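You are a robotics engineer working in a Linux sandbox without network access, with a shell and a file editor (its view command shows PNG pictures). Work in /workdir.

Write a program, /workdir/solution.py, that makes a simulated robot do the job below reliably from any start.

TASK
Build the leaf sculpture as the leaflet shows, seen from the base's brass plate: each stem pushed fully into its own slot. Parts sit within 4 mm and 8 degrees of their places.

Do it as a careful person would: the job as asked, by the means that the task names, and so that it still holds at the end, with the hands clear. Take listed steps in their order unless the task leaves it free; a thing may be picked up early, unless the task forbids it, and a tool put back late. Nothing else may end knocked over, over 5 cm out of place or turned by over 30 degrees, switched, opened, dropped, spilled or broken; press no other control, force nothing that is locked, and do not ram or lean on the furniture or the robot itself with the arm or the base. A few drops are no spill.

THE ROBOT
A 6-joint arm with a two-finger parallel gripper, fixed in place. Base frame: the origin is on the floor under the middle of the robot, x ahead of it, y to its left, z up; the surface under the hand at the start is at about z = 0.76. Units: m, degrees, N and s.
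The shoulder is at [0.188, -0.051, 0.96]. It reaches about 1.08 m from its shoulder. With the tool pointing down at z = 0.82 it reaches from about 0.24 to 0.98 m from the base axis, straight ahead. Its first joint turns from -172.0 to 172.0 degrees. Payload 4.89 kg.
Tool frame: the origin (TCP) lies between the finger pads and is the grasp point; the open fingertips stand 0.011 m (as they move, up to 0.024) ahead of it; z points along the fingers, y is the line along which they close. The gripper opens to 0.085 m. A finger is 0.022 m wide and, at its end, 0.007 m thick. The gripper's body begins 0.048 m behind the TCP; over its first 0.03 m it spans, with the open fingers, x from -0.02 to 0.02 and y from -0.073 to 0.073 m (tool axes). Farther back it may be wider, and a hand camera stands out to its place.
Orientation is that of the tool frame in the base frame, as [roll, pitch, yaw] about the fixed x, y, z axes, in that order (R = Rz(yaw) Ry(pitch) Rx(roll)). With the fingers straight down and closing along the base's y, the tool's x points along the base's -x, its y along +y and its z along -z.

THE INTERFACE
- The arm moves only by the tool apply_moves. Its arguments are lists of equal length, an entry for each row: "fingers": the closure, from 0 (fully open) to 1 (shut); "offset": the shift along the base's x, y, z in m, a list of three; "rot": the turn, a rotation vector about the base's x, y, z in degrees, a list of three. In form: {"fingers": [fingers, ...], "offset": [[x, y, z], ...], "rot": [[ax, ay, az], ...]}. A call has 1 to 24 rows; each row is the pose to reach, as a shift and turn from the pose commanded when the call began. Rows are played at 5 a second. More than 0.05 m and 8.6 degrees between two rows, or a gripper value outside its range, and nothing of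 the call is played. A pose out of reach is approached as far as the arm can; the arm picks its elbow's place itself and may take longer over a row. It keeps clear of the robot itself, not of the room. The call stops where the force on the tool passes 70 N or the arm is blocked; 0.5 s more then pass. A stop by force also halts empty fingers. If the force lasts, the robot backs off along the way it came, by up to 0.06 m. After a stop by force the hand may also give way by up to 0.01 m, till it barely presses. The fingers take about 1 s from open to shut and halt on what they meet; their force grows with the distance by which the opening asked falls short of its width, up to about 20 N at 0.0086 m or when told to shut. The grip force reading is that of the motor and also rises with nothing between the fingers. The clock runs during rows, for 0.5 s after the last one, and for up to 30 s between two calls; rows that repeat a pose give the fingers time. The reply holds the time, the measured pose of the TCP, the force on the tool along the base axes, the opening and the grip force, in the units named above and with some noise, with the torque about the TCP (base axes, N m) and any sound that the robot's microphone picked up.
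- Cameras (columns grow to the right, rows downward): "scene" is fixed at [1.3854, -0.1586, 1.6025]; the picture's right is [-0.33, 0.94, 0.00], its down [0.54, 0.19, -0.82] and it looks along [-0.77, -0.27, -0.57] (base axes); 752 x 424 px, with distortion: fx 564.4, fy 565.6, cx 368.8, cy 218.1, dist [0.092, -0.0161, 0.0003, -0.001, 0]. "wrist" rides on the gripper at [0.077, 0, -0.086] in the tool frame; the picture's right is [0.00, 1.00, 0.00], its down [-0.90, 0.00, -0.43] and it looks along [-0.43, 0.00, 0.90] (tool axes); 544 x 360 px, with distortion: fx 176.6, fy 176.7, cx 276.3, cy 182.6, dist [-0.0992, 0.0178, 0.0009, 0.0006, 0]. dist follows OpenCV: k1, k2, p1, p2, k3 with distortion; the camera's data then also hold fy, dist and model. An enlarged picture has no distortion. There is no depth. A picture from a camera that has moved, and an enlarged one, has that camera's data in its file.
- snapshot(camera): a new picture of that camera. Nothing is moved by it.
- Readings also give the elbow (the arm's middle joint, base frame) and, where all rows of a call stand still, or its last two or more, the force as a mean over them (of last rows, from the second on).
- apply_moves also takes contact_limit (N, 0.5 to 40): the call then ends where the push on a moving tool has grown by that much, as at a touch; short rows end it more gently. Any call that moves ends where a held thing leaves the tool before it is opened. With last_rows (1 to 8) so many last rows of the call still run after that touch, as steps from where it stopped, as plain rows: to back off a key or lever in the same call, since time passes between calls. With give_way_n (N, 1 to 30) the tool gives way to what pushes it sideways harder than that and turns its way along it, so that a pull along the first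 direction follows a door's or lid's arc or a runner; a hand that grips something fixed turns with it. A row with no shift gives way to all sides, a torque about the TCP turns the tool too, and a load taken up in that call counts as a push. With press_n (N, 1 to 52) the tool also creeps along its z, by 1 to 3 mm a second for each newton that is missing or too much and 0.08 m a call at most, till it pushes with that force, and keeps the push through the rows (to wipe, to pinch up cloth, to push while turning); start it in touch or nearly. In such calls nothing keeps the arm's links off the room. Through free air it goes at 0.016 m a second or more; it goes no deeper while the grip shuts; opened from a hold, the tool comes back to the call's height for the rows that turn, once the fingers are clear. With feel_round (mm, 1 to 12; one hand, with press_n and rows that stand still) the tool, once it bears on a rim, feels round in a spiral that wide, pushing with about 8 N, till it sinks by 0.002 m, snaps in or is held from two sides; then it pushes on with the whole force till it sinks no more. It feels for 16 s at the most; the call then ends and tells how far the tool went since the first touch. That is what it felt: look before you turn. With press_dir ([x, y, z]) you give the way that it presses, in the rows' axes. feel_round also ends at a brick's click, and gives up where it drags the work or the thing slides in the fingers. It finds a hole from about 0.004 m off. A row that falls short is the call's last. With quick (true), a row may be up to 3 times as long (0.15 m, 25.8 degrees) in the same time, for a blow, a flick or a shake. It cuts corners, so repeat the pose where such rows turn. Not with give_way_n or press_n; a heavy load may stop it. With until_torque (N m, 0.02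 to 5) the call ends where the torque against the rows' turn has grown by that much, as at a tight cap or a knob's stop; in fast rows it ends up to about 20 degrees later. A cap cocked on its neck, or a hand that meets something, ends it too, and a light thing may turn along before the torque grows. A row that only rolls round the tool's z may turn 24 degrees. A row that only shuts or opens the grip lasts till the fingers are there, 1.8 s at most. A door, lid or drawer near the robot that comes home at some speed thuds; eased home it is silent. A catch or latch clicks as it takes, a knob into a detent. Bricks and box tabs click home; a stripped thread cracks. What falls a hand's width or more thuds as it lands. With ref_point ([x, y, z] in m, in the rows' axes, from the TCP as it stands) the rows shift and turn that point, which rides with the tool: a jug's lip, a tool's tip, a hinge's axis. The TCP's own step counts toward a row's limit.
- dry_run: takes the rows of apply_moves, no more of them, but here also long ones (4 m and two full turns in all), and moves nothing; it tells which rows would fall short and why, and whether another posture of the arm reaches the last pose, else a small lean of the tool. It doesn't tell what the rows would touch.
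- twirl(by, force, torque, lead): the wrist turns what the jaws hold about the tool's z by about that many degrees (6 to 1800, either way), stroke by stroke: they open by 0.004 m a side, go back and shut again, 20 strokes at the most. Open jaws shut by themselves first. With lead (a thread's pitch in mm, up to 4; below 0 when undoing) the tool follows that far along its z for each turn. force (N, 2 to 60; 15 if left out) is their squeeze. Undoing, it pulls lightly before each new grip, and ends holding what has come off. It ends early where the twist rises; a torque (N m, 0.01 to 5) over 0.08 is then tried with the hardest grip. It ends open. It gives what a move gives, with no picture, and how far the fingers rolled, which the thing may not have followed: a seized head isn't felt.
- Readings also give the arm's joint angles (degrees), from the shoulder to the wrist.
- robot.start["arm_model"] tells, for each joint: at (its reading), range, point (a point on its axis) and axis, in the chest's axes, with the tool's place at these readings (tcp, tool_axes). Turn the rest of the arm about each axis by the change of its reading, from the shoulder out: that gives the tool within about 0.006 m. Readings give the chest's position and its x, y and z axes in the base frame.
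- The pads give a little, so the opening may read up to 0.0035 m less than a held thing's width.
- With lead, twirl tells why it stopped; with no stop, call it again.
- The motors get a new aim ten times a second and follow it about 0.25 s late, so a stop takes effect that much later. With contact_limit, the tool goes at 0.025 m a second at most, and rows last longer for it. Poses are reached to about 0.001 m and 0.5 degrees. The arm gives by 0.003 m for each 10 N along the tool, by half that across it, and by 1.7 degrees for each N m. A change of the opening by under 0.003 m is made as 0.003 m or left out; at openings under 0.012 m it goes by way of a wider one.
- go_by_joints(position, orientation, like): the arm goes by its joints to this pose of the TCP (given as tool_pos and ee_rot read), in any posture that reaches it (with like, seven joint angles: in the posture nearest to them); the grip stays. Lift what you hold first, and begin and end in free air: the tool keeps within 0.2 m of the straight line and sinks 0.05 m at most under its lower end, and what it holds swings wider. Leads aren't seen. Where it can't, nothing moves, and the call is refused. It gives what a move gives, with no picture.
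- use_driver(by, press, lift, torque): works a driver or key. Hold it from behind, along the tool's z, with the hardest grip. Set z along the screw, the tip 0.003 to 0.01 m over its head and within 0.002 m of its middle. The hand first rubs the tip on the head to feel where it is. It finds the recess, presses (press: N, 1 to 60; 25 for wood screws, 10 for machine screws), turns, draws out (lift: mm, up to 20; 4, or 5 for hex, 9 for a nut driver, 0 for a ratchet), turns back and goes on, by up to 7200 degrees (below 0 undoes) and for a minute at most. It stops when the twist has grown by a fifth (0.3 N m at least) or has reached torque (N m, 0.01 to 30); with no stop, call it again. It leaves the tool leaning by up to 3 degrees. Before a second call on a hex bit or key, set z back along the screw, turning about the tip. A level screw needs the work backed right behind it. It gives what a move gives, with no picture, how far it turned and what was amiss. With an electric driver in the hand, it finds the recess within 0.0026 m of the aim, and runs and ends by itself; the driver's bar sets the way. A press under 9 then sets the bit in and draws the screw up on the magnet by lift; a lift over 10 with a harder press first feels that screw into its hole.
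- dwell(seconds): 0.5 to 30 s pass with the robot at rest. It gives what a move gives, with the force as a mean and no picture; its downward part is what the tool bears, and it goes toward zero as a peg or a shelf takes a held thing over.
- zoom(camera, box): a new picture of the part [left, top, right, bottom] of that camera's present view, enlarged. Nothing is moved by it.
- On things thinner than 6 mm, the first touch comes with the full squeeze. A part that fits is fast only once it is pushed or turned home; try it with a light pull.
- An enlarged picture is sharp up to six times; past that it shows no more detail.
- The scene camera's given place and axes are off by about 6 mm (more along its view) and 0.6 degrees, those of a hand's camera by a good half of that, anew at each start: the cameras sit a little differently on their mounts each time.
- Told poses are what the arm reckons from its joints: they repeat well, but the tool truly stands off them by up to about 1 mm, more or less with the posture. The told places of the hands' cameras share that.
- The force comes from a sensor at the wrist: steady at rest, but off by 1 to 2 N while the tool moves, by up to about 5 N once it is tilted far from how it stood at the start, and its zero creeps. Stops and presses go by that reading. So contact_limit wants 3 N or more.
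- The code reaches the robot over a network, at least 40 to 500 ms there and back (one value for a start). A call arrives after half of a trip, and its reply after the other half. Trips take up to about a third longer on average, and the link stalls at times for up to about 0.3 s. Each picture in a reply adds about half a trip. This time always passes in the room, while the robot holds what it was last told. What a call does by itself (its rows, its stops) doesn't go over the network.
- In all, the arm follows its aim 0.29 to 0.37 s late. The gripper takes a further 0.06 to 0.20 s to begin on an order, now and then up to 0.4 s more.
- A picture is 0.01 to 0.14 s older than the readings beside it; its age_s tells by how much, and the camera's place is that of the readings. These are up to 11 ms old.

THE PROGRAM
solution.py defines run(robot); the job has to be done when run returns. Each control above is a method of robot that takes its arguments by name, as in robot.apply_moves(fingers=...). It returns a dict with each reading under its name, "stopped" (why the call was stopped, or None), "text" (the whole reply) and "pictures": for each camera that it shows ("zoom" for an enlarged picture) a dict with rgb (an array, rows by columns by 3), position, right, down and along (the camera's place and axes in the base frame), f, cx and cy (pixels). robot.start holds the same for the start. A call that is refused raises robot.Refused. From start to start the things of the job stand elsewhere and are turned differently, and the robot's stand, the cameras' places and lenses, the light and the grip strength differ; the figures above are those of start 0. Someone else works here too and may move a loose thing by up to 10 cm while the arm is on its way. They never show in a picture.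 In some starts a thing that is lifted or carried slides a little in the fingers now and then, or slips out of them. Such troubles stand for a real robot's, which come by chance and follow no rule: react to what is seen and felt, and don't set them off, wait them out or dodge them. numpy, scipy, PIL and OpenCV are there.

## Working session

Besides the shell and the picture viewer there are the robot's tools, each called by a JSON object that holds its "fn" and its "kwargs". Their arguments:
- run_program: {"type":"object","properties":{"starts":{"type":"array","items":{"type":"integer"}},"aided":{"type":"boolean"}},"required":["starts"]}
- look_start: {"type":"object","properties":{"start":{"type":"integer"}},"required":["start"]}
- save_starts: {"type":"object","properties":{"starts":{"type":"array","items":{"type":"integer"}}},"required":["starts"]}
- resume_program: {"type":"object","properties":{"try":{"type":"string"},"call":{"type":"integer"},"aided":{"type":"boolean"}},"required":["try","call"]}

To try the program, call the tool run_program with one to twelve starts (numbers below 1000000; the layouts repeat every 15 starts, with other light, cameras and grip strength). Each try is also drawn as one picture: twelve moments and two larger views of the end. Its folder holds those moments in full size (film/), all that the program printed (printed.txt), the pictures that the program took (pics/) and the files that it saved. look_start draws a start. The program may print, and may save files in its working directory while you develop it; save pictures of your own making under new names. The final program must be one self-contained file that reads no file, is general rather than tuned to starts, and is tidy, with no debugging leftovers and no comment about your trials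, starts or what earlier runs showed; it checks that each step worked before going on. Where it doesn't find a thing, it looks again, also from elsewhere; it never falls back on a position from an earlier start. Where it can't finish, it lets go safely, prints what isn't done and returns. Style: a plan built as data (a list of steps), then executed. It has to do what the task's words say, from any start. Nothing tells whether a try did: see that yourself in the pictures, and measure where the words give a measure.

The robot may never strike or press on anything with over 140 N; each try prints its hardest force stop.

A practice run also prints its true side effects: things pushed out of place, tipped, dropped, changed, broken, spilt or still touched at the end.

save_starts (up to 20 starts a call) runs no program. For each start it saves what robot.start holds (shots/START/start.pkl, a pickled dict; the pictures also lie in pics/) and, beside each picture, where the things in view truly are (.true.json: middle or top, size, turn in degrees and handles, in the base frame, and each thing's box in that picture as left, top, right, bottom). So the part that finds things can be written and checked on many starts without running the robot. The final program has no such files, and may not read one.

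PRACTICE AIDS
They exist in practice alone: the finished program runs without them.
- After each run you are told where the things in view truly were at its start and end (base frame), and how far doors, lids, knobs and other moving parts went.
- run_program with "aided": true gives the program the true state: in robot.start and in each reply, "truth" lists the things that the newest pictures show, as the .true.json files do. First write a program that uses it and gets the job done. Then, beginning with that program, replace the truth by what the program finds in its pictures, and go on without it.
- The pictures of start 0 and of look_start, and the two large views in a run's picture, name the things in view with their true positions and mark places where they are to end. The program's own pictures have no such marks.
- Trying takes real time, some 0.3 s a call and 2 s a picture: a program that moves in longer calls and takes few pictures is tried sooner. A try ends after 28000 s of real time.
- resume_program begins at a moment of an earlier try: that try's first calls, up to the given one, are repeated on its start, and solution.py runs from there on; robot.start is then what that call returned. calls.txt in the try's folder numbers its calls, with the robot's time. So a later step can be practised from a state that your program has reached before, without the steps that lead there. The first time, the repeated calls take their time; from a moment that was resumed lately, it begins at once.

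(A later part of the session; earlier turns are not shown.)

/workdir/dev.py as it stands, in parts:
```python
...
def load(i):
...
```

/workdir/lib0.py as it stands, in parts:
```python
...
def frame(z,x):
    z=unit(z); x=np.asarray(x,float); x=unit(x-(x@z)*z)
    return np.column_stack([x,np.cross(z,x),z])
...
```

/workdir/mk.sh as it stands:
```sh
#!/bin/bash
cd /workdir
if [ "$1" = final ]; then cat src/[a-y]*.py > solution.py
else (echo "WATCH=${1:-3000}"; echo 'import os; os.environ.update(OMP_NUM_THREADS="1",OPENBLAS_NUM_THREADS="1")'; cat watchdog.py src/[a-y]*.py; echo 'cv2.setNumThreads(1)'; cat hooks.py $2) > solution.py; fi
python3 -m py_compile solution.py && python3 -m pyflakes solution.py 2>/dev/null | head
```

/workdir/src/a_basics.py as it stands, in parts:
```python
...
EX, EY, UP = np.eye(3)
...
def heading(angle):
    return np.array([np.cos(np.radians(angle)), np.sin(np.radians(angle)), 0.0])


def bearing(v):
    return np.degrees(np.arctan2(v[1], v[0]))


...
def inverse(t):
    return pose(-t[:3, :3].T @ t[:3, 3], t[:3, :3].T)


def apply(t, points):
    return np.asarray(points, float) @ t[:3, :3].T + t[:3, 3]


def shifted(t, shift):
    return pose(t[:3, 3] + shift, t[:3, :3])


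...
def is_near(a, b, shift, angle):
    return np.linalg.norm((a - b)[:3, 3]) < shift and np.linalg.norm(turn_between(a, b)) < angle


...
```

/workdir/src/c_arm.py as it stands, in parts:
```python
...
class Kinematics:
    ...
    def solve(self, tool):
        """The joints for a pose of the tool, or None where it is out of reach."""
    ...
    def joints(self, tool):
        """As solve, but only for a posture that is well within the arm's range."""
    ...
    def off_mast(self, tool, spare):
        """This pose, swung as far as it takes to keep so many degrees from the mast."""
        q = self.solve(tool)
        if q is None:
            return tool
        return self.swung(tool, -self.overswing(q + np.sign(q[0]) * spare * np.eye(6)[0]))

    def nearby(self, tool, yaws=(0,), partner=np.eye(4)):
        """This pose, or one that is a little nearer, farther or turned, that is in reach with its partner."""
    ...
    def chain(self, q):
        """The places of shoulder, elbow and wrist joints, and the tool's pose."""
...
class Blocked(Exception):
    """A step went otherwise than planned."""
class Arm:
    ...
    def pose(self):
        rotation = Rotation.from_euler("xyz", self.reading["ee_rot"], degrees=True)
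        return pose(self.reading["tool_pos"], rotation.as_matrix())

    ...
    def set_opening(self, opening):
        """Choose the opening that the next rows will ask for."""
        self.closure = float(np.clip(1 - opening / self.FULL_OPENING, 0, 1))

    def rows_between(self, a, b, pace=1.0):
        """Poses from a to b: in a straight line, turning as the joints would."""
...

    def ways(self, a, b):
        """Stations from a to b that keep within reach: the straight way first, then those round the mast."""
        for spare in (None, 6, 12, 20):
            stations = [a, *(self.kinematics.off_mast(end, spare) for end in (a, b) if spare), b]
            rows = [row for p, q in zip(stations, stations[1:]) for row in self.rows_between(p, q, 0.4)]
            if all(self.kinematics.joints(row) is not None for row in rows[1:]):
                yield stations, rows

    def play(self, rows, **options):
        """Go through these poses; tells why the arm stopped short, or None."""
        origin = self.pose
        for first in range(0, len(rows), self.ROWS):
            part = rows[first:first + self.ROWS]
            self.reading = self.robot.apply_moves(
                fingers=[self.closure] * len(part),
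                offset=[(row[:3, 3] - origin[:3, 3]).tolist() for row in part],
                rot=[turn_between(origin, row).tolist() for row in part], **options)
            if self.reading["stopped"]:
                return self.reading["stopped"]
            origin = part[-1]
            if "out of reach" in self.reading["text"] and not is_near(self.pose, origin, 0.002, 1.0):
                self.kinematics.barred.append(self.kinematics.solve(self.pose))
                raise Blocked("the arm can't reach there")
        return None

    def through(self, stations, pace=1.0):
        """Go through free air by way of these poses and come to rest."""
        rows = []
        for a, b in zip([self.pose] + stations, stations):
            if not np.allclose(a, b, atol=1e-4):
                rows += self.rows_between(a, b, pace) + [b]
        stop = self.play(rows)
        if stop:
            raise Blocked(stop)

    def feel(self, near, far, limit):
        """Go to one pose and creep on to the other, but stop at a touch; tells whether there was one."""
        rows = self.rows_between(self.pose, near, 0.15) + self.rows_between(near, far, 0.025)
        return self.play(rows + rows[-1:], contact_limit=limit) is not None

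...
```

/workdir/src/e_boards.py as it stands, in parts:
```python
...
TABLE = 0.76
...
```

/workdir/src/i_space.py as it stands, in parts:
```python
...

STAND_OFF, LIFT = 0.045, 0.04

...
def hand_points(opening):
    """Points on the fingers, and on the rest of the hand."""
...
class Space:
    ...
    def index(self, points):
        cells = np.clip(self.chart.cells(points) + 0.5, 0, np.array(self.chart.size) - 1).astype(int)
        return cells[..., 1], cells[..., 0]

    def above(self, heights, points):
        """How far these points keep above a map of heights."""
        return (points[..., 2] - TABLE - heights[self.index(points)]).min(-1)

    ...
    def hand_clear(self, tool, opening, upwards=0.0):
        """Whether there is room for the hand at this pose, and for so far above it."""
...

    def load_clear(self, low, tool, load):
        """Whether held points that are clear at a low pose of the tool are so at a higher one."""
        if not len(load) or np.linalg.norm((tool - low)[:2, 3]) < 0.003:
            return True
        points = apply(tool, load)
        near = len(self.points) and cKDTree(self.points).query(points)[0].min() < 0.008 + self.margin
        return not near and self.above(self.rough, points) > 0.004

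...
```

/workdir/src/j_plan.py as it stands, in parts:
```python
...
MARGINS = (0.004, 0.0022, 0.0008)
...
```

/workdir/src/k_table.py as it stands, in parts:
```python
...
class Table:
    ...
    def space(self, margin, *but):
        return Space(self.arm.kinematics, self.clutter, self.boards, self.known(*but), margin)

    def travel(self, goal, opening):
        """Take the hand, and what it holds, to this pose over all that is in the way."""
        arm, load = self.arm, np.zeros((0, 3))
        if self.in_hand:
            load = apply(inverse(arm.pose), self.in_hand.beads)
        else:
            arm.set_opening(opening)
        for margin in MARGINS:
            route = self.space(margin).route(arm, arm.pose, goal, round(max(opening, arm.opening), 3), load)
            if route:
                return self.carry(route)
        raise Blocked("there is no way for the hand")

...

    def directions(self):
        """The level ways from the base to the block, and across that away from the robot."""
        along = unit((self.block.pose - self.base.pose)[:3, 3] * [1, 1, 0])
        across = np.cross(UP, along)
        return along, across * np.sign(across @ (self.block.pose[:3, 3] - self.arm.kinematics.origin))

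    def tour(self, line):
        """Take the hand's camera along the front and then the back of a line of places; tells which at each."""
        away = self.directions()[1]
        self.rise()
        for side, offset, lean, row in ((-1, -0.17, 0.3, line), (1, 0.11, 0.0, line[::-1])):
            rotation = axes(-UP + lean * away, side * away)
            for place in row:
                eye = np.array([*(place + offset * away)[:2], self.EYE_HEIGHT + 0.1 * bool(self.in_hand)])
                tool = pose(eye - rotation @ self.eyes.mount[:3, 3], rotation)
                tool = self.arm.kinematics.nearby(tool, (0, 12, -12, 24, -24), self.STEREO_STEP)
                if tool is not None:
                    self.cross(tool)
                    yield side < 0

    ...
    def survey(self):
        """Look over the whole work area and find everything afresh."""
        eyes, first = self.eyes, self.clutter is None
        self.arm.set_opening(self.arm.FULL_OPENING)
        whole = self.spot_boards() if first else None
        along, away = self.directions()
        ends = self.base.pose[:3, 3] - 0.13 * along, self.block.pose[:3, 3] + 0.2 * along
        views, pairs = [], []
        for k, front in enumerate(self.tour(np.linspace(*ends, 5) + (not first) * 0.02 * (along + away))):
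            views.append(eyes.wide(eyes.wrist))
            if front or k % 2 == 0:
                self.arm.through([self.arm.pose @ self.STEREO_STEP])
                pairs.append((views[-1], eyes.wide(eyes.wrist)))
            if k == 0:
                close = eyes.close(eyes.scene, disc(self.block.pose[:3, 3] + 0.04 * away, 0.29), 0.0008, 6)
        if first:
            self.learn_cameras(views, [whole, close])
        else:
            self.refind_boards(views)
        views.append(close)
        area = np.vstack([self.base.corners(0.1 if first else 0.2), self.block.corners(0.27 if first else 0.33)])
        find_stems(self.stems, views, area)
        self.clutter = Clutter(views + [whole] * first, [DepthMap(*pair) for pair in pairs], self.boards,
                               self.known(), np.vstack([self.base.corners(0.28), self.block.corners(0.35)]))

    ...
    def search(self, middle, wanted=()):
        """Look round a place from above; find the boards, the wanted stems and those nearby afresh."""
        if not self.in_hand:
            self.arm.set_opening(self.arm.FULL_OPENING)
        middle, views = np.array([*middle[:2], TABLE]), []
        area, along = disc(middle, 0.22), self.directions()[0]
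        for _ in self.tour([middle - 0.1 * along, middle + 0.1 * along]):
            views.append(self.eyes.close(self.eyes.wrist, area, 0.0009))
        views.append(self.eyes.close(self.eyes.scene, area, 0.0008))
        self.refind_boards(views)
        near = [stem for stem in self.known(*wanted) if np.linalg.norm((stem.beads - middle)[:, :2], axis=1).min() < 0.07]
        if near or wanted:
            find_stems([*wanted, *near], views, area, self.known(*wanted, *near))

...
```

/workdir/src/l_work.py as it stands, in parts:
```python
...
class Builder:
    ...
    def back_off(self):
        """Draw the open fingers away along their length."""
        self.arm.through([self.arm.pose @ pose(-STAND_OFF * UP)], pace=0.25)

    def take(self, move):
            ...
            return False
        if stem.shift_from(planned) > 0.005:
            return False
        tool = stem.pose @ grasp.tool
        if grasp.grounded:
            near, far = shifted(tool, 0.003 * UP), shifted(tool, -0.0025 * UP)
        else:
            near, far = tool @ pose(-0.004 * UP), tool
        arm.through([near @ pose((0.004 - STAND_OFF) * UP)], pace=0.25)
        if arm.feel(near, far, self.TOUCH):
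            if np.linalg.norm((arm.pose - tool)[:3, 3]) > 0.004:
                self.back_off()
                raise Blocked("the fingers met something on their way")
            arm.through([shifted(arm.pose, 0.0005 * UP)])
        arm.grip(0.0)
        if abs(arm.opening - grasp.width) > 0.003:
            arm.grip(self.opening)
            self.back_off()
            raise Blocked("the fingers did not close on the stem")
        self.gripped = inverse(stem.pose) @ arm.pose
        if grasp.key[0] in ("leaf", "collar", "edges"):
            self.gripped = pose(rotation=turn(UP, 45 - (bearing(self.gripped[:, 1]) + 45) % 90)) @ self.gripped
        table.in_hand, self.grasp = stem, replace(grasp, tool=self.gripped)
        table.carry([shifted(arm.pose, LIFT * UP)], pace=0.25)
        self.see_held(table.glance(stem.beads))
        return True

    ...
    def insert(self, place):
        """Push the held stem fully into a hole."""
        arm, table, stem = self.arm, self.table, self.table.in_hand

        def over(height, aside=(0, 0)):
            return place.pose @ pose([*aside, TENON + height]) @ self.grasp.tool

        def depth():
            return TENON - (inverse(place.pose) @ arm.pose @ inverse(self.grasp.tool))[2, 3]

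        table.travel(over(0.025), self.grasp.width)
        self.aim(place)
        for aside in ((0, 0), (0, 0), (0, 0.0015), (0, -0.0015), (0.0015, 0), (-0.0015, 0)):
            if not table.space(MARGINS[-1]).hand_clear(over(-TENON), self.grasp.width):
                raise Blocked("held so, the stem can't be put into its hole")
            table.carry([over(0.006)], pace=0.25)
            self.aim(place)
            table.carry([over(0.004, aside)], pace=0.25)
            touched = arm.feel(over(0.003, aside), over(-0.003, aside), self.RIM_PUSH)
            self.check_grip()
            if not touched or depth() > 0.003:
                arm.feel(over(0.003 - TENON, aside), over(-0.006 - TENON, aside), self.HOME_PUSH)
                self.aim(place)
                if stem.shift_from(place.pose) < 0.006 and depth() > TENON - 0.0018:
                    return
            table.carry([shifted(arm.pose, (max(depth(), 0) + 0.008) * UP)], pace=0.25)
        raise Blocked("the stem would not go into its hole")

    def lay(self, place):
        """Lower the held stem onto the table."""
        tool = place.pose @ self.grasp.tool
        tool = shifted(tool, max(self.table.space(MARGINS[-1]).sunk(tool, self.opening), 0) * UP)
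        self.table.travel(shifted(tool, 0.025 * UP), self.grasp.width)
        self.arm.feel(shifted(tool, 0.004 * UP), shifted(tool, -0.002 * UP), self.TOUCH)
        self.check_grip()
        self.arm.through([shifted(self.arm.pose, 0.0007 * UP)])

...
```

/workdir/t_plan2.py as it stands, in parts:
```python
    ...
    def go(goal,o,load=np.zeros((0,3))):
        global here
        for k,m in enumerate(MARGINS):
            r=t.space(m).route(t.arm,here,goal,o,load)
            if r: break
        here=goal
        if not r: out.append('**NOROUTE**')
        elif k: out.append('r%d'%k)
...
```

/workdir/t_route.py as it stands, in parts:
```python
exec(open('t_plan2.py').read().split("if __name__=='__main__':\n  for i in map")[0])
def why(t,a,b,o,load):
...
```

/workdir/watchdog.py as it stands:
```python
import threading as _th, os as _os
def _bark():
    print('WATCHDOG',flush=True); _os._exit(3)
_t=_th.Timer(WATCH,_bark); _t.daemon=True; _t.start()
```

```bash
cd /workdir; python3 - <<'E'
def sub(f,a,b,n=1):
    s=open(f).read(); assert s.count(a)>=1,(f,a); open(f,'w').write(s.replace(a,b,n))
def between(f,a,b,new):
    s=open(f).read(); i=s.index(a); j=s.index(b,i) if b else len(s); open(f,'w').write(s[:i]+new+s[j:])
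between('src/c_arm.py','    def ways(','    def play(','''    def rows_by_joints(self, a, b, pace):
        """Poses from a to b as the joints would go, keeping off the mast."""
        kinematics, rows = self.kinematics, [a]
        fine = [kinematics.off_mast(kinematics.chain(q)[1], 0.05)
                for q in np.linspace(kinematics.solve(a), kinematics.solve(b), 250)[1:-1]] + [b]
        for row, following in zip(fine, fine[1:]):
            if not is_near(rows[-1], following, pace * self.ROW_SHIFT, pace * self.ROW_TURN):
                rows.append(row)
        return rows[1:] + [b]

    def ways(self, a, b):
        """The ways from a to b that keep within reach, each as poses that lie half a row apart."""
        for between in (self.rows_between, self.rows_by_joints):
            rows = between(a, b, 0.5)
            if all(self.kinematics.joints(row) is not None for row in rows[1:-1]):
                yield rows

''')
between('src/c_arm.py','    def through(','    def feel(','''    def follow(self, rows):
        """Go through free air along these poses and come to rest."""
        stop = self.play(rows + rows[-1:])
        if stop:
            raise Blocked(stop)

    def go(self, goal, pace=0.25):
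        self.follow(self.rows_between(self.pose, goal, pace))

''')
between('src/i_space.py','    def load_clear(',None,'''    def load_clear(self, points):
        near = len(self.points) and cKDTree(self.points).query(points)[0].min() < 0.008 + self.margin
        return not near and self.above(self.rough, points) > 0.004

    def climb(self, tool, opening, load):
        """Poses that lead up from this one, as straight and as far as there is room and reach."""
        poses, out = [tool], bearing(tool[:3, 3] - self.kinematics.origin)
        sways = [0 * UP] + [far * heading(out + angle) for far in (0.008, 0.016, 0.03) for angle in (180, 0, 90, 270)]
        while poses[-1][2, 3] < TABLE + 0.55:
            for sway in sways:
                step = self.kinematics.off_mast(shifted(poses[-1], sway + CLIMB_STEP * UP), 0.05)
                plumb = not len(load) or np.linalg.norm((step - tool)[:2, 3]) < 0.003
                if (is_near(step, poses[-1], Arm.ROW_SHIFT, Arm.ROW_TURN) and self.hand_clear(step, opening)
                        and (plumb or self.load_clear(apply(step, load)))):
                    poses.append(step)
                    break
            else:
                break
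        return poses

    def route(self, arm, a, b, opening, load):
        """Poses to go along from a to b, as low as is safe, with these points in the hand; or None."""
        body = np.vstack([*hand_points(opening), load])
        climbs = [self.climb(end, opening, load) for end in (a, b)]

        def is_high(tool):
            return self.above(self.wide, apply(tool, body)) > 0.008 + 2 * self.margin

        for z in np.arange(max(a[2, 3], b[2, 3]), max(climb[-1][2, 3] for climb in climbs) + 0.01, CLIMB_STEP):
            up, down = ([step for step in climb if step[2, 3] < z + CLIMB_STEP / 2] for climb in climbs)
            if is_high(up[-1]) and is_high(down[-1]):
                for rows in arm.ways(up[-1], down[-1]):
                    if all(map(is_high, rows)) and all(map(self.arm_clear, rows[1:-1])):
                        return up[1:] + up[-1:] + rows[1::2] + down[-1:] + down[::-1]
        return None


''')
sub('src/i_space.py','STAND_OFF, LIFT = 0.045, 0.04','STAND_OFF, LIFT, CLIMB_STEP = 0.045, 0.04, 0.02')
between('src/k_table.py','    def travel(','    def directions(','''    def load(self):
        """Points of the held stem, in the tool's frame."""
        return apply(inverse(self.arm.pose), self.in_hand.beads) if self.in_hand else np.zeros((0, 3))

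    def travel(self, goal, opening):
        """Take the hand, and what it holds, to this pose over all that is in the way."""
        arm = self.arm
        if not self.in_hand:
            arm.set_opening(opening)
        for margin in MARGINS:
            route = self.space(margin).route(arm, arm.pose, goal, round(max(opening, arm.opening), 3), self.load())
            if route:
                return self.carry(route)
        raise Blocked("there is no way for the hand")

    def carry(self, rows):
        """As Arm.follow, with the pose of a held stem kept up to date."""
        before = self.arm.pose
        try:
            self.arm.follow(rows)
        finally:
            if self.in_hand:
                self.in_hand.pose = self.arm.pose @ inverse(before) @ self.in_hand.pose

    def ease(self, goal):
        self.carry(self.arm.rows_between(self.arm.pose, goal, 0.25))

    def cross(self, goal):
        """Go from one pose high over the table to another; tells whether there was a way."""
        rows = next(self.arm.ways(self.arm.pose, goal), None)
        if rows:
            self.carry(rows[1::2] + [goal])
        return bool(rows)

    def rise(self):
        """Take the hand up over all that stands on the table, and open it wide if it is empty."""
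        arm, height = self.arm, self.SAFE_HEIGHT + 0.1 * bool(self.in_hand)
        if self.clutter:
            steps = self.space(MARGINS[-1]).climb(arm.pose, round(max(arm.opening, 0), 3), self.load())
            self.carry([step for step in steps if step[2, 3] < height] or steps[:1])
        top = arm.kinematics.nearby(shifted(arm.pose, max(height - arm.pose[2, 3], 0) * UP))
        if top is not None:
            self.carry(arm.rows_between(arm.pose, top, 0.5))
        if not self.in_hand:
            arm.set_opening(arm.FULL_OPENING)

''')
sub('src/k_table.py','''                if tool is not None:
                    self.cross(tool)
                    yield side < 0''','''                if tool is not None and self.cross(tool):
                    yield side < 0''')
sub('src/k_table.py','''        self.arm.set_opening(self.arm.FULL_OPENING)
        whole =''','''        whole =''')
sub('src/k_table.py','''        if not self.in_hand:
            self.arm.set_opening(self.arm.FULL_OPENING)
        middle, views''','''        middle, views''')
sub('src/k_table.py','self.arm.through([self.arm.pose @ self.STEREO_STEP])','self.arm.go(self.arm.pose @ self.STEREO_STEP, pace=1.0)')
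f='src/l_work.py'
sub(f,'self.arm.through([self.arm.pose @ pose(-STAND_OFF * UP)], pace=0.25)','self.arm.go(self.arm.pose @ pose(-STAND_OFF * UP))')
sub(f,'arm.through([near @ pose((0.004 - STAND_OFF) * UP)], pace=0.25)','arm.go(near @ pose((0.004 - STAND_OFF) * UP))')
sub(f,'arm.through([shifted(arm.pose, 0.0005 * UP)])','arm.go(shifted(arm.pose, 0.0005 * UP))')
sub(f,'table.carry([shifted(arm.pose, LIFT * UP)], pace=0.25)','table.ease(shifted(arm.pose, LIFT * UP))')
sub(f,'table.carry([over(0.006)], pace=0.25)','table.ease(over(0.006))')
sub(f,'table.carry([over(0.004, aside)], pace=0.25)','table.ease(over(0.004, aside))')
sub(f,'table.carry([shifted(arm.pose, (max(depth(), 0) + 0.008) * UP)], pace=0.25)','table.ease(shifted(arm.pose, (max(depth(), 0) + 0.008) * UP))')
sub(f,'self.arm.through([shifted(self.arm.pose, 0.0007 * UP)])','self.arm.go(shifted(self.arm.pose, 0.0007 * UP))')
sub('t_plan2.py',"        here=goal\n        if not r:","        if r: assert all(is_near(p,q,.05,8.6) for p,q in zip([here]+r,r)),'step'\n        here=goal\n        if not r:")
E
grep -n "through" src/*.py | grep -v '"""'; ./mk.sh; export OMP_NUM_THREADS=1 OPENBLAS_NUM_THREADS=1; (timeout 560 python3 t_plan2.py 0 5 8 49 50 > v/p1.txt 2>&1 &  timeout 560 python3 t_plan2.py 9 10 12 13 56 > v/p2.txt 2>&1; wait); cat v/p1.txt v/p2.txt | sed -E 's/:(sh|le|co|fl|ed)-?[0-9]+f?m[0-9]//g'
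```

```text
src/g_map.py:43:    Space is free where a view shows bare wood through it or a depth map shows something behind it.
0 15 sgr:SLOT sbl:lay sbl:SLOT tbl:lay sgo:lay sgo:SLOT | mgo:lay mgo:SLOT mgr:SLOT mbl:SLOT | tgr:hole tgr:SLOT tbl:SLOT tgo:lay tgo:SLOT | 70s
5 12 sgo:SLOT sgr:lay sgr:SLOT **STUCK ['short black']** | mgo:SLOT mgr:lay mgr:SLOT mbl:SLOT | tgo:lay tgo:SLOT tgr:lay tgr:SLOT tbl:SLOT | 39s
8 15 sgr:lay sgr:SLOT sbl:SLOT mgr:lay sgo:lay sgo:SLOT | mgo:hole mgo:SLOT mgr:SLOT mbl:lay mbl:hole mbl:SLOT | tgo:SLOT tgr:SLOT tbl:SLOT | 46s
49 16 sgr:lay sgr:SLOT sbl:lay sbl:SLOT sgo:lay sgo:SLOT | mgo:SLOT mgr:lay mgr:SLOT mbl:lay mbl:hole mbl:SLOT | tgo:SLOT tgr:SLOT tbl:lay tbl:SLOT | 62s
50 13 sgo:SLOT sgr:lay sgr:SLOT **STUCK ['short black']** | mgo:lay mgo:SLOT mbl:SLOT mgr:lay mgr:SLOT | tgo:lay tgo:SLOT tgr:lay tgr:SLOT tbl:SLOT | 35s
9 15 sgo:lay sgo:SLOT sbl:SLOT sgr:lay sgr:SLOT | mgr:SLOT mbl:SLOT mgo:lay mgo:hole mgo:SLOT | tgo:lay tgo:SLOT tgr:lay tgr:SLOT tbl:SLOT | 50s
10 17 sbl:lay sbl:SLOT mbl:lay sgr:lay sgr:SLOT tgr:lay sgo:lay sgo:hole sgo:SLOT | mgo:SLOT mgr:SLOT mbl:SLOT | tgo:SLOT tgr:lay tgr:SLOT tbl:lay tbl:SLOT | 84s
12 15 sgr:lay sgr:SLOT sbl:lay sbl:SLOT sgo:lay sgo:SLOT | mgo:lay mgo:SLOT mgr:SLOT mbl:SLOT | tbl:SLOT tgr:lay tgr:SLOT tgo:lay tgo:SLOT | 52s
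13 17 sgo:lay sgo:SLOT sbl:SLOT sgr:lay sgr:hole sgr:SLOT | mgo:lay mgo:SLOT mgr:lay mgr:SLOT mbl:hole mbl:SLOT | tgo:lay tgo:SLOT tgr:lay tgr:SLOT tbl:SLOT | 56s
56 16 sbl:lay sbl:SLOT mbl:lay sgo:lay sgo:SLOT sgr:lay sgr:SLOT | mgo:SLOT mbl:SLOT tbl:lay mgr:SLOT | tgo:SLOT tbl:hole tbl:SLOT tgr:lay tgr:SLOT | 49s
```

```bash
cd /workdir; ./mk.sh 2400
```

```text
(no output)
```

{"fn": "run_program", "kwargs": {"starts": [60,61,69,73], "aided": true}}

```text
start 60: the program ran to its end; ended at 616 s after 413 calls; force stops 0; side effects: none; picture: runs/021_start60/film.png
truly, at the start (base frame, m): sculpture base middle [0.026, -0.546, 0.776], turned 14.0 degrees; short gold leaf stem middle [0.693, -0.625, 0.765], turned 80.0 degrees; short green leaf stem middle [0.44, -0.404, 0.765], turned 90.0 degrees; short black leaf stem middle [0.611, -0.663, 0.765], turned -95.0 degrees; medium gold leaf stem middle [0.719, -0.506, 0.765], turned -135.0 degrees; medium green leaf stem middle [0.369, -0.531, 0.765], turned 136.0 degrees; medium black leaf stem middle [0.658, -0.42, 0.765], turned -113.0 degrees; tall gold leaf stem middle [0.559, -0.757, 0.774], turned 89.0 degrees; tall green leaf stem middle [0.438, -0.695, 0.765], turned 20.0 degrees; tall black leaf stem middle [0.678, -0.625, 0.774], turned 107.0 degrees; sculpture leaflet middle [0.198, -0.78, 0.893], turned 171.0 degrees
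truly, at the end (base frame, m): sculpture base middle [0.026, -0.546, 0.776], turned 14.0 degrees; short gold leaf stem middle [-0.127, -0.595, 0.826], turned -166.0 degrees; short green leaf stem middle [0.139, -0.507, 0.826], turned -167.0 degrees; short black leaf stem middle [0.03, -0.558, 0.826], turned -167.0 degrees; medium gold leaf stem middle [0.719, -0.506, 0.765], turned -135.0 degrees; medium green leaf stem middle [-0.011, -0.568, 0.848], turned 13.0 degrees; medium black leaf stem middle [0.658, -0.42, 0.765], turned -113.0 degrees; tall gold leaf stem middle [0.559, -0.757, 0.774], turned 89.0 degrees; tall green leaf stem middle [0.438, -0.695, 0.765], turned 20.0 degrees; tall black leaf stem middle [0.296, -0.624, 0.774], turned -30.0 degrees; sculpture leaflet middle [0.198, -0.78, 0.893], turned 171.0 degrees; teaspoon middle [-0.19, -0.74, 0.767], turned 80.0 degrees
truly, parts that move: remote power key slides from 0 (shut) to 2 (open) mm: -0 at the start, -0 to -0 on the way, -0 at the end; remote louder key slides from 0 (shut) to 2 (open) mm: -0 at the start, -0 to -0 on the way, -0 at the end; remote channel key slides from 0 (shut) to 2 (open) mm: -0 at the start, -0 to -0 on the way, -0 at the end; remote quieter key slides from 0 (shut) to 2 (open) mm: -0 at the start, -0 to -0 on the way, -0 at the end; remote mute key slides from 0 (shut) to 2 (open) mm: -0 at the start, -0 to -0 on the way, -0 at the end; spray trigger turns from 0 (shut) to 20 (open) degrees: -0 at the start, -0 to -0 on the way, -0 at the end; left table drawer slides from 0 (shut) to 330 (open) mm: 0 at the start, 0 to 0 on the way, 0 at the end; right table drawer slides from 0 (shut) to 330 (open) mm: 0 at the start, 0 to 0 on the way, 0 at the end
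Stopped: there is no place to put the stem
Not in their slots: the tall black, medium green, tall gold, tall green, medium gold, medium black stems.

start 61: the program ran to its end; ended at 1445 s after 840 calls; force stops 0; side effects: none; picture: runs/021_start61/film.png
truly, at the start (base frame, m): sculpture base middle [0.207, -0.492, 0.776], turned -27.0 degrees; short gold leaf stem middle [0.567, -0.396, 0.787], turned -175.0 degrees; short green leaf stem middle [0.678, -0.634, 0.765], turned -10.0 degrees; short black leaf stem middle [0.534, -0.597, 0.773], turned -81.0 degrees; medium gold leaf stem middle [0.828, -0.496, 0.77], turned -139.0 degrees; medium green leaf stem middle [0.737, -0.372, 0.765], turned -127.0 degrees; medium black leaf stem middle [0.835, -0.485, 0.765], turned 88.0 degrees; tall gold leaf stem middle [0.534, -0.61, 0.765], turned 35.0 degrees; tall green leaf stem middle [0.805, -0.63, 0.767], turned 68.0 degrees; tall black leaf stem middle [0.58, -0.49, 0.787], turned -129.0 degrees; sculpture leaflet middle [0.278, -0.739, 0.893], turned -178.0 degrees
truly, at the end (base frame, m): sculpture base middle [0.207, -0.492, 0.776], turned -27.0 degrees; short gold leaf stem middle [0.059, -0.429, 0.826], turned -27.0 degrees; short green leaf stem middle [0.319, -0.536, 0.826], turned -27.0 degrees; short black leaf stem middle [0.201, -0.502, 0.826], turned 153.0 degrees; medium gold leaf stem middle [0.273, -0.539, 0.848], turned 151.0 degrees; medium green leaf stem middle [0.13, -0.466, 0.848], turned 152.0 degrees; medium black leaf stem middle [0.836, -0.485, 0.765], turned 88.0 degrees; tall gold leaf stem middle [0.531, -0.611, 0.765], turned 36.0 degrees; tall green leaf stem middle [0.805, -0.63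, 0.767], turned 68.0 degrees; tall black leaf stem middle [0.58, -0.49, 0.787], turned -129.0 degrees; leaf packing block middle [0.635, -0.482, 0.772], turned 180.0 degrees; remote power key middle [0.618, -0.654, 0.784], slid to -0.0 (shut 0.0, open 0.002); remote channel key middle [0.637, -0.687, 0.784], slid to -0.0 (shut 0.0, open 0.002); remote louder key middle [0.617, -0.688, 0.784], slid to -0.0 (shut 0.0, open 0.002); sponge middle [0.747, -0.704, 0.776]; remote mute key middle [0.637, -0.711, 0.784], slid to -0.0 (shut 0.0, open 0.002)
truly, parts that move: remote power key slides from 0 (shut) to 2 (open) mm: -0 at the start, -0 to -0 on the way, -0 at the end; remote louder key slides from 0 (shut) to 2 (open) mm: -0 at the start, -0 to -0 on the way, -0 at the end; remote channel key slides from 0 (shut) to 2 (open) mm: -0 at the start, -0 to -0 on the way, -0 at the end; remote quieter key slides from 0 (shut) to 2 (open) mm: -0 at the start, -0 to -0 on the way, -0 at the end; remote mute key slides from 0 (shut) to 2 (open) mm: -0 at the start, -0 to -0 on the way, -0 at the end; spray trigger turns from 0 (shut) to 20 (open) degrees: -0 at the start, -0 to -0 on the way, -0 at the end; right table drawer slides from 0 (shut) to 330 (open) mm: 0 at the start, 0 to 0 on the way, 0 at the end; left table drawer slides from 0 (shut) to 330 (open) mm: 0 at the start, 0 to 0 on the way, 0 at the end
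Stopped: no way was found to seat the rest
Not in their slots: the tall black, tall gold, tall green, medium black stems.

start 69: the program ran to its end; ended at 621 s after 418 calls; force stops 0; side effects: none; picture: runs/021_start69/film.png
truly, at the start (base frame, m): sculpture base middle [0.172, -0.524, 0.776], turned -163.0 degrees; short gold leaf stem middle [0.664, -0.692, 0.771], turned -163.0 degrees; short green leaf stem middle [0.764, -0.461, 0.765], turned 24.0 degrees; short black leaf stem middle [0.808, -0.512, 0.775], turned 108.0 degrees; medium gold leaf stem middle [0.554, -0.41, 0.765], turned 92.0 degrees; medium green leaf stem middle [0.562, -0.57, 0.787], turned 54.0 degrees; medium black leaf stem middle [0.7, -0.532, 0.84], turned 180.0 degrees; tall gold leaf stem middle [0.746, -0.653, 0.765], turned 105.0 degrees; tall green leaf stem middle [0.853, -0.59, 0.765], turned -103.0 degrees; tall black leaf stem middle [0.527, -0.634, 0.765], turned -169.0 degrees; leaf packing block middle [0.635, -0.532, 0.772], turned -180.0 degrees
truly, at the end (base frame, m): sculpture base middle [0.172, -0.524, 0.776], turned -163.0 degrees; short gold leaf stem middle [0.321, -0.464, 0.826], turned -163.0 degrees; short green leaf stem middle [0.061, -0.571, 0.826], turned -164.0 degrees; short black leaf stem middle [0.168, -0.512, 0.826], turned -164.0 degrees; medium gold leaf stem middle [0.092, -0.536, 0.848], turned 16.0 degrees; medium green leaf stem middle [0.244, -0.488, 0.848], turned 17.0 degrees; medium black leaf stem middle [0.015, -0.56, 0.848], turned 17.0 degrees; tall gold leaf stem middle [0.746, -0.653, 0.765], turned 105.0 degrees; tall green leaf stem middle [0.853, -0.59, 0.765], turned -103.0 degrees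; tall black leaf stem middle [0.527, -0.634, 0.765], turned -169.0 degrees; right table drawer middle [-0.05, -0.56, 0.65], slid to 0.0 (shut 0.0, open 0.33); teaspoon middle [-0.09, -0.74, 0.767], turned 80.0 degrees; sculpture leaflet middle [0.25, -0.765, 0.893], turned 177.0 degrees; mug middle [-0.21, -0.75, 0.807], turned 150.0 degrees
truly, parts that move: remote power key slides from 0 (shut) to 2 (open) mm: -0 at the start, -0 to -0 on the way, -0 at the end; remote louder key slides from 0 (shut) to 2 (open) mm: -0 at the start, -0 to -0 on the way, -0 at the end; remote channel key slides from 0 (shut) to 2 (open) mm: -0 at the start, -0 to -0 on the way, -0 at the end; remote quieter key slides from 0 (shut) to 2 (open) mm: -0 at the start, -0 to -0 on the way, -0 at the end; remote mute key slides from 0 (shut) to 2 (open) mm: -0 at the start, -0 to -0 on the way, -0 at the end; spray trigger turns from 0 (shut) to 20 (open) degrees: -0 at the start, -0 to -0 on the way, -0 at the end; right table drawer slides from 0 (shut) to 330 (open) mm: 0 at the start, 0 to 0 on the way, 0 at the end; left table drawer slides from 0 (shut) to 330 (open) mm: 0 at the start, 0 to 0 on the way, 0 at the end
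Stopped: the arm can't reach there
Stopped: the arm can't reach there
Not in their slots: the tall black, tall gold, tall green stems.

start 73: the program ran to its end; ended at 1918 s after 976 calls; force stops 0; side effects: none; picture: runs/021_start73/film.png
truly, at the start (base frame, m): sculpture base middle [0.183, -0.474, 0.776], turned 147.0 degrees; short gold leaf stem middle [0.729, -0.415, 0.765], turned 56.0 degrees; short green leaf stem middle [0.609, -0.361, 0.765], turned -94.0 degrees; short black leaf stem middle [0.52, -0.417, 0.818], turned -180.0 degrees; medium gold leaf stem middle [0.589, -0.611, 0.778], turned 47.0 degrees; medium green leaf stem middle [0.697, -0.574, 0.765], turned 151.0 degrees; medium black leaf stem middle [0.765, -0.394, 0.765], turned -146.0 degrees; tall gold leaf stem middle [0.778, -0.538, 0.774], turned -37.0 degrees; tall green leaf stem middle [0.763, -0.671, 0.768], turned 46.0 degrees; tall black leaf stem middle [0.566, -0.405, 0.787], turned -130.0 degrees
truly, at the end (base frame, m): sculpture base middle [0.183, -0.474, 0.776], turned 147.0 degrees; short gold leaf stem middle [0.324, -0.552, 0.826], turned -34.0 degrees; short green leaf stem middle [0.076, -0.419, 0.826], turned -34.0 degrees; short black leaf stem middle [0.19, -0.464, 0.826], turned 147.0 degrees; medium gold leaf stem middle [0.123, -0.421, 0.848], turned -31.0 degrees; medium green leaf stem middle [0.257, -0.508, 0.848], turned -34.0 degrees; medium black leaf stem middle [0.765, -0.394, 0.765], turned -146.0 degrees; tall gold leaf stem middle [0.778, -0.538, 0.774], turned -37.0 degrees; tall green leaf stem middle [0.763, -0.671, 0.768], turned 46.0 degrees; tall black leaf stem middle [0.566, -0.405, 0.787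], turned -130.0 degrees; leaf packing block middle [0.585, -0.482, 0.772], turned 180.0 degrees; remote power key middle [0.567, -0.651, 0.784], slid to -0.0 (shut 0.0, open 0.002); remote channel key middle [0.586, -0.684, 0.784], slid to -0.0 (shut 0.0, open 0.002); remote louder key middle [0.566, -0.685, 0.784], slid to -0.0 (shut 0.0, open 0.002); sponge middle [0.7, -0.7, 0.776]; television remote middle [0.578, -0.72, 0.772], turned 92.0 degrees
truly, parts that move: remote power key slides from 0 (shut) to 2 (open) mm: -0 at the start, -0 to -0 on the way, -0 at the end; remote louder key slides from 0 (shut) to 2 (open) mm: -0 at the start, -0 to -0 on the way, -0 at the end; remote channel key slides from 0 (shut) to 2 (open) mm: -0 at the start, -0 to -0 on the way, -0 at the end; remote quieter key slides from 0 (shut) to 2 (open) mm: -0 at the start, -0 to -0 on the way, -0 at the end; remote mute key slides from 0 (shut) to 2 (open) mm: -0 at the start, -0 to -0 on the way, -0 at the end; spray trigger turns from 0 (shut) to 20 (open) degrees: -0 at the start, -0 to -0 on the way, -0 at the end; left table drawer slides from 0 (shut) to 330 (open) mm: 0 at the start, 0 to 0 on the way, 0 at the end; right table drawer slides from 0 (shut) to 330 (open) mm: 0 at the start, 0 to 0 on the way, 0 at the end
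Stopped: no way was found to seat the rest
Not in their slots: the tall black, tall gold, tall green, medium black stems.
```

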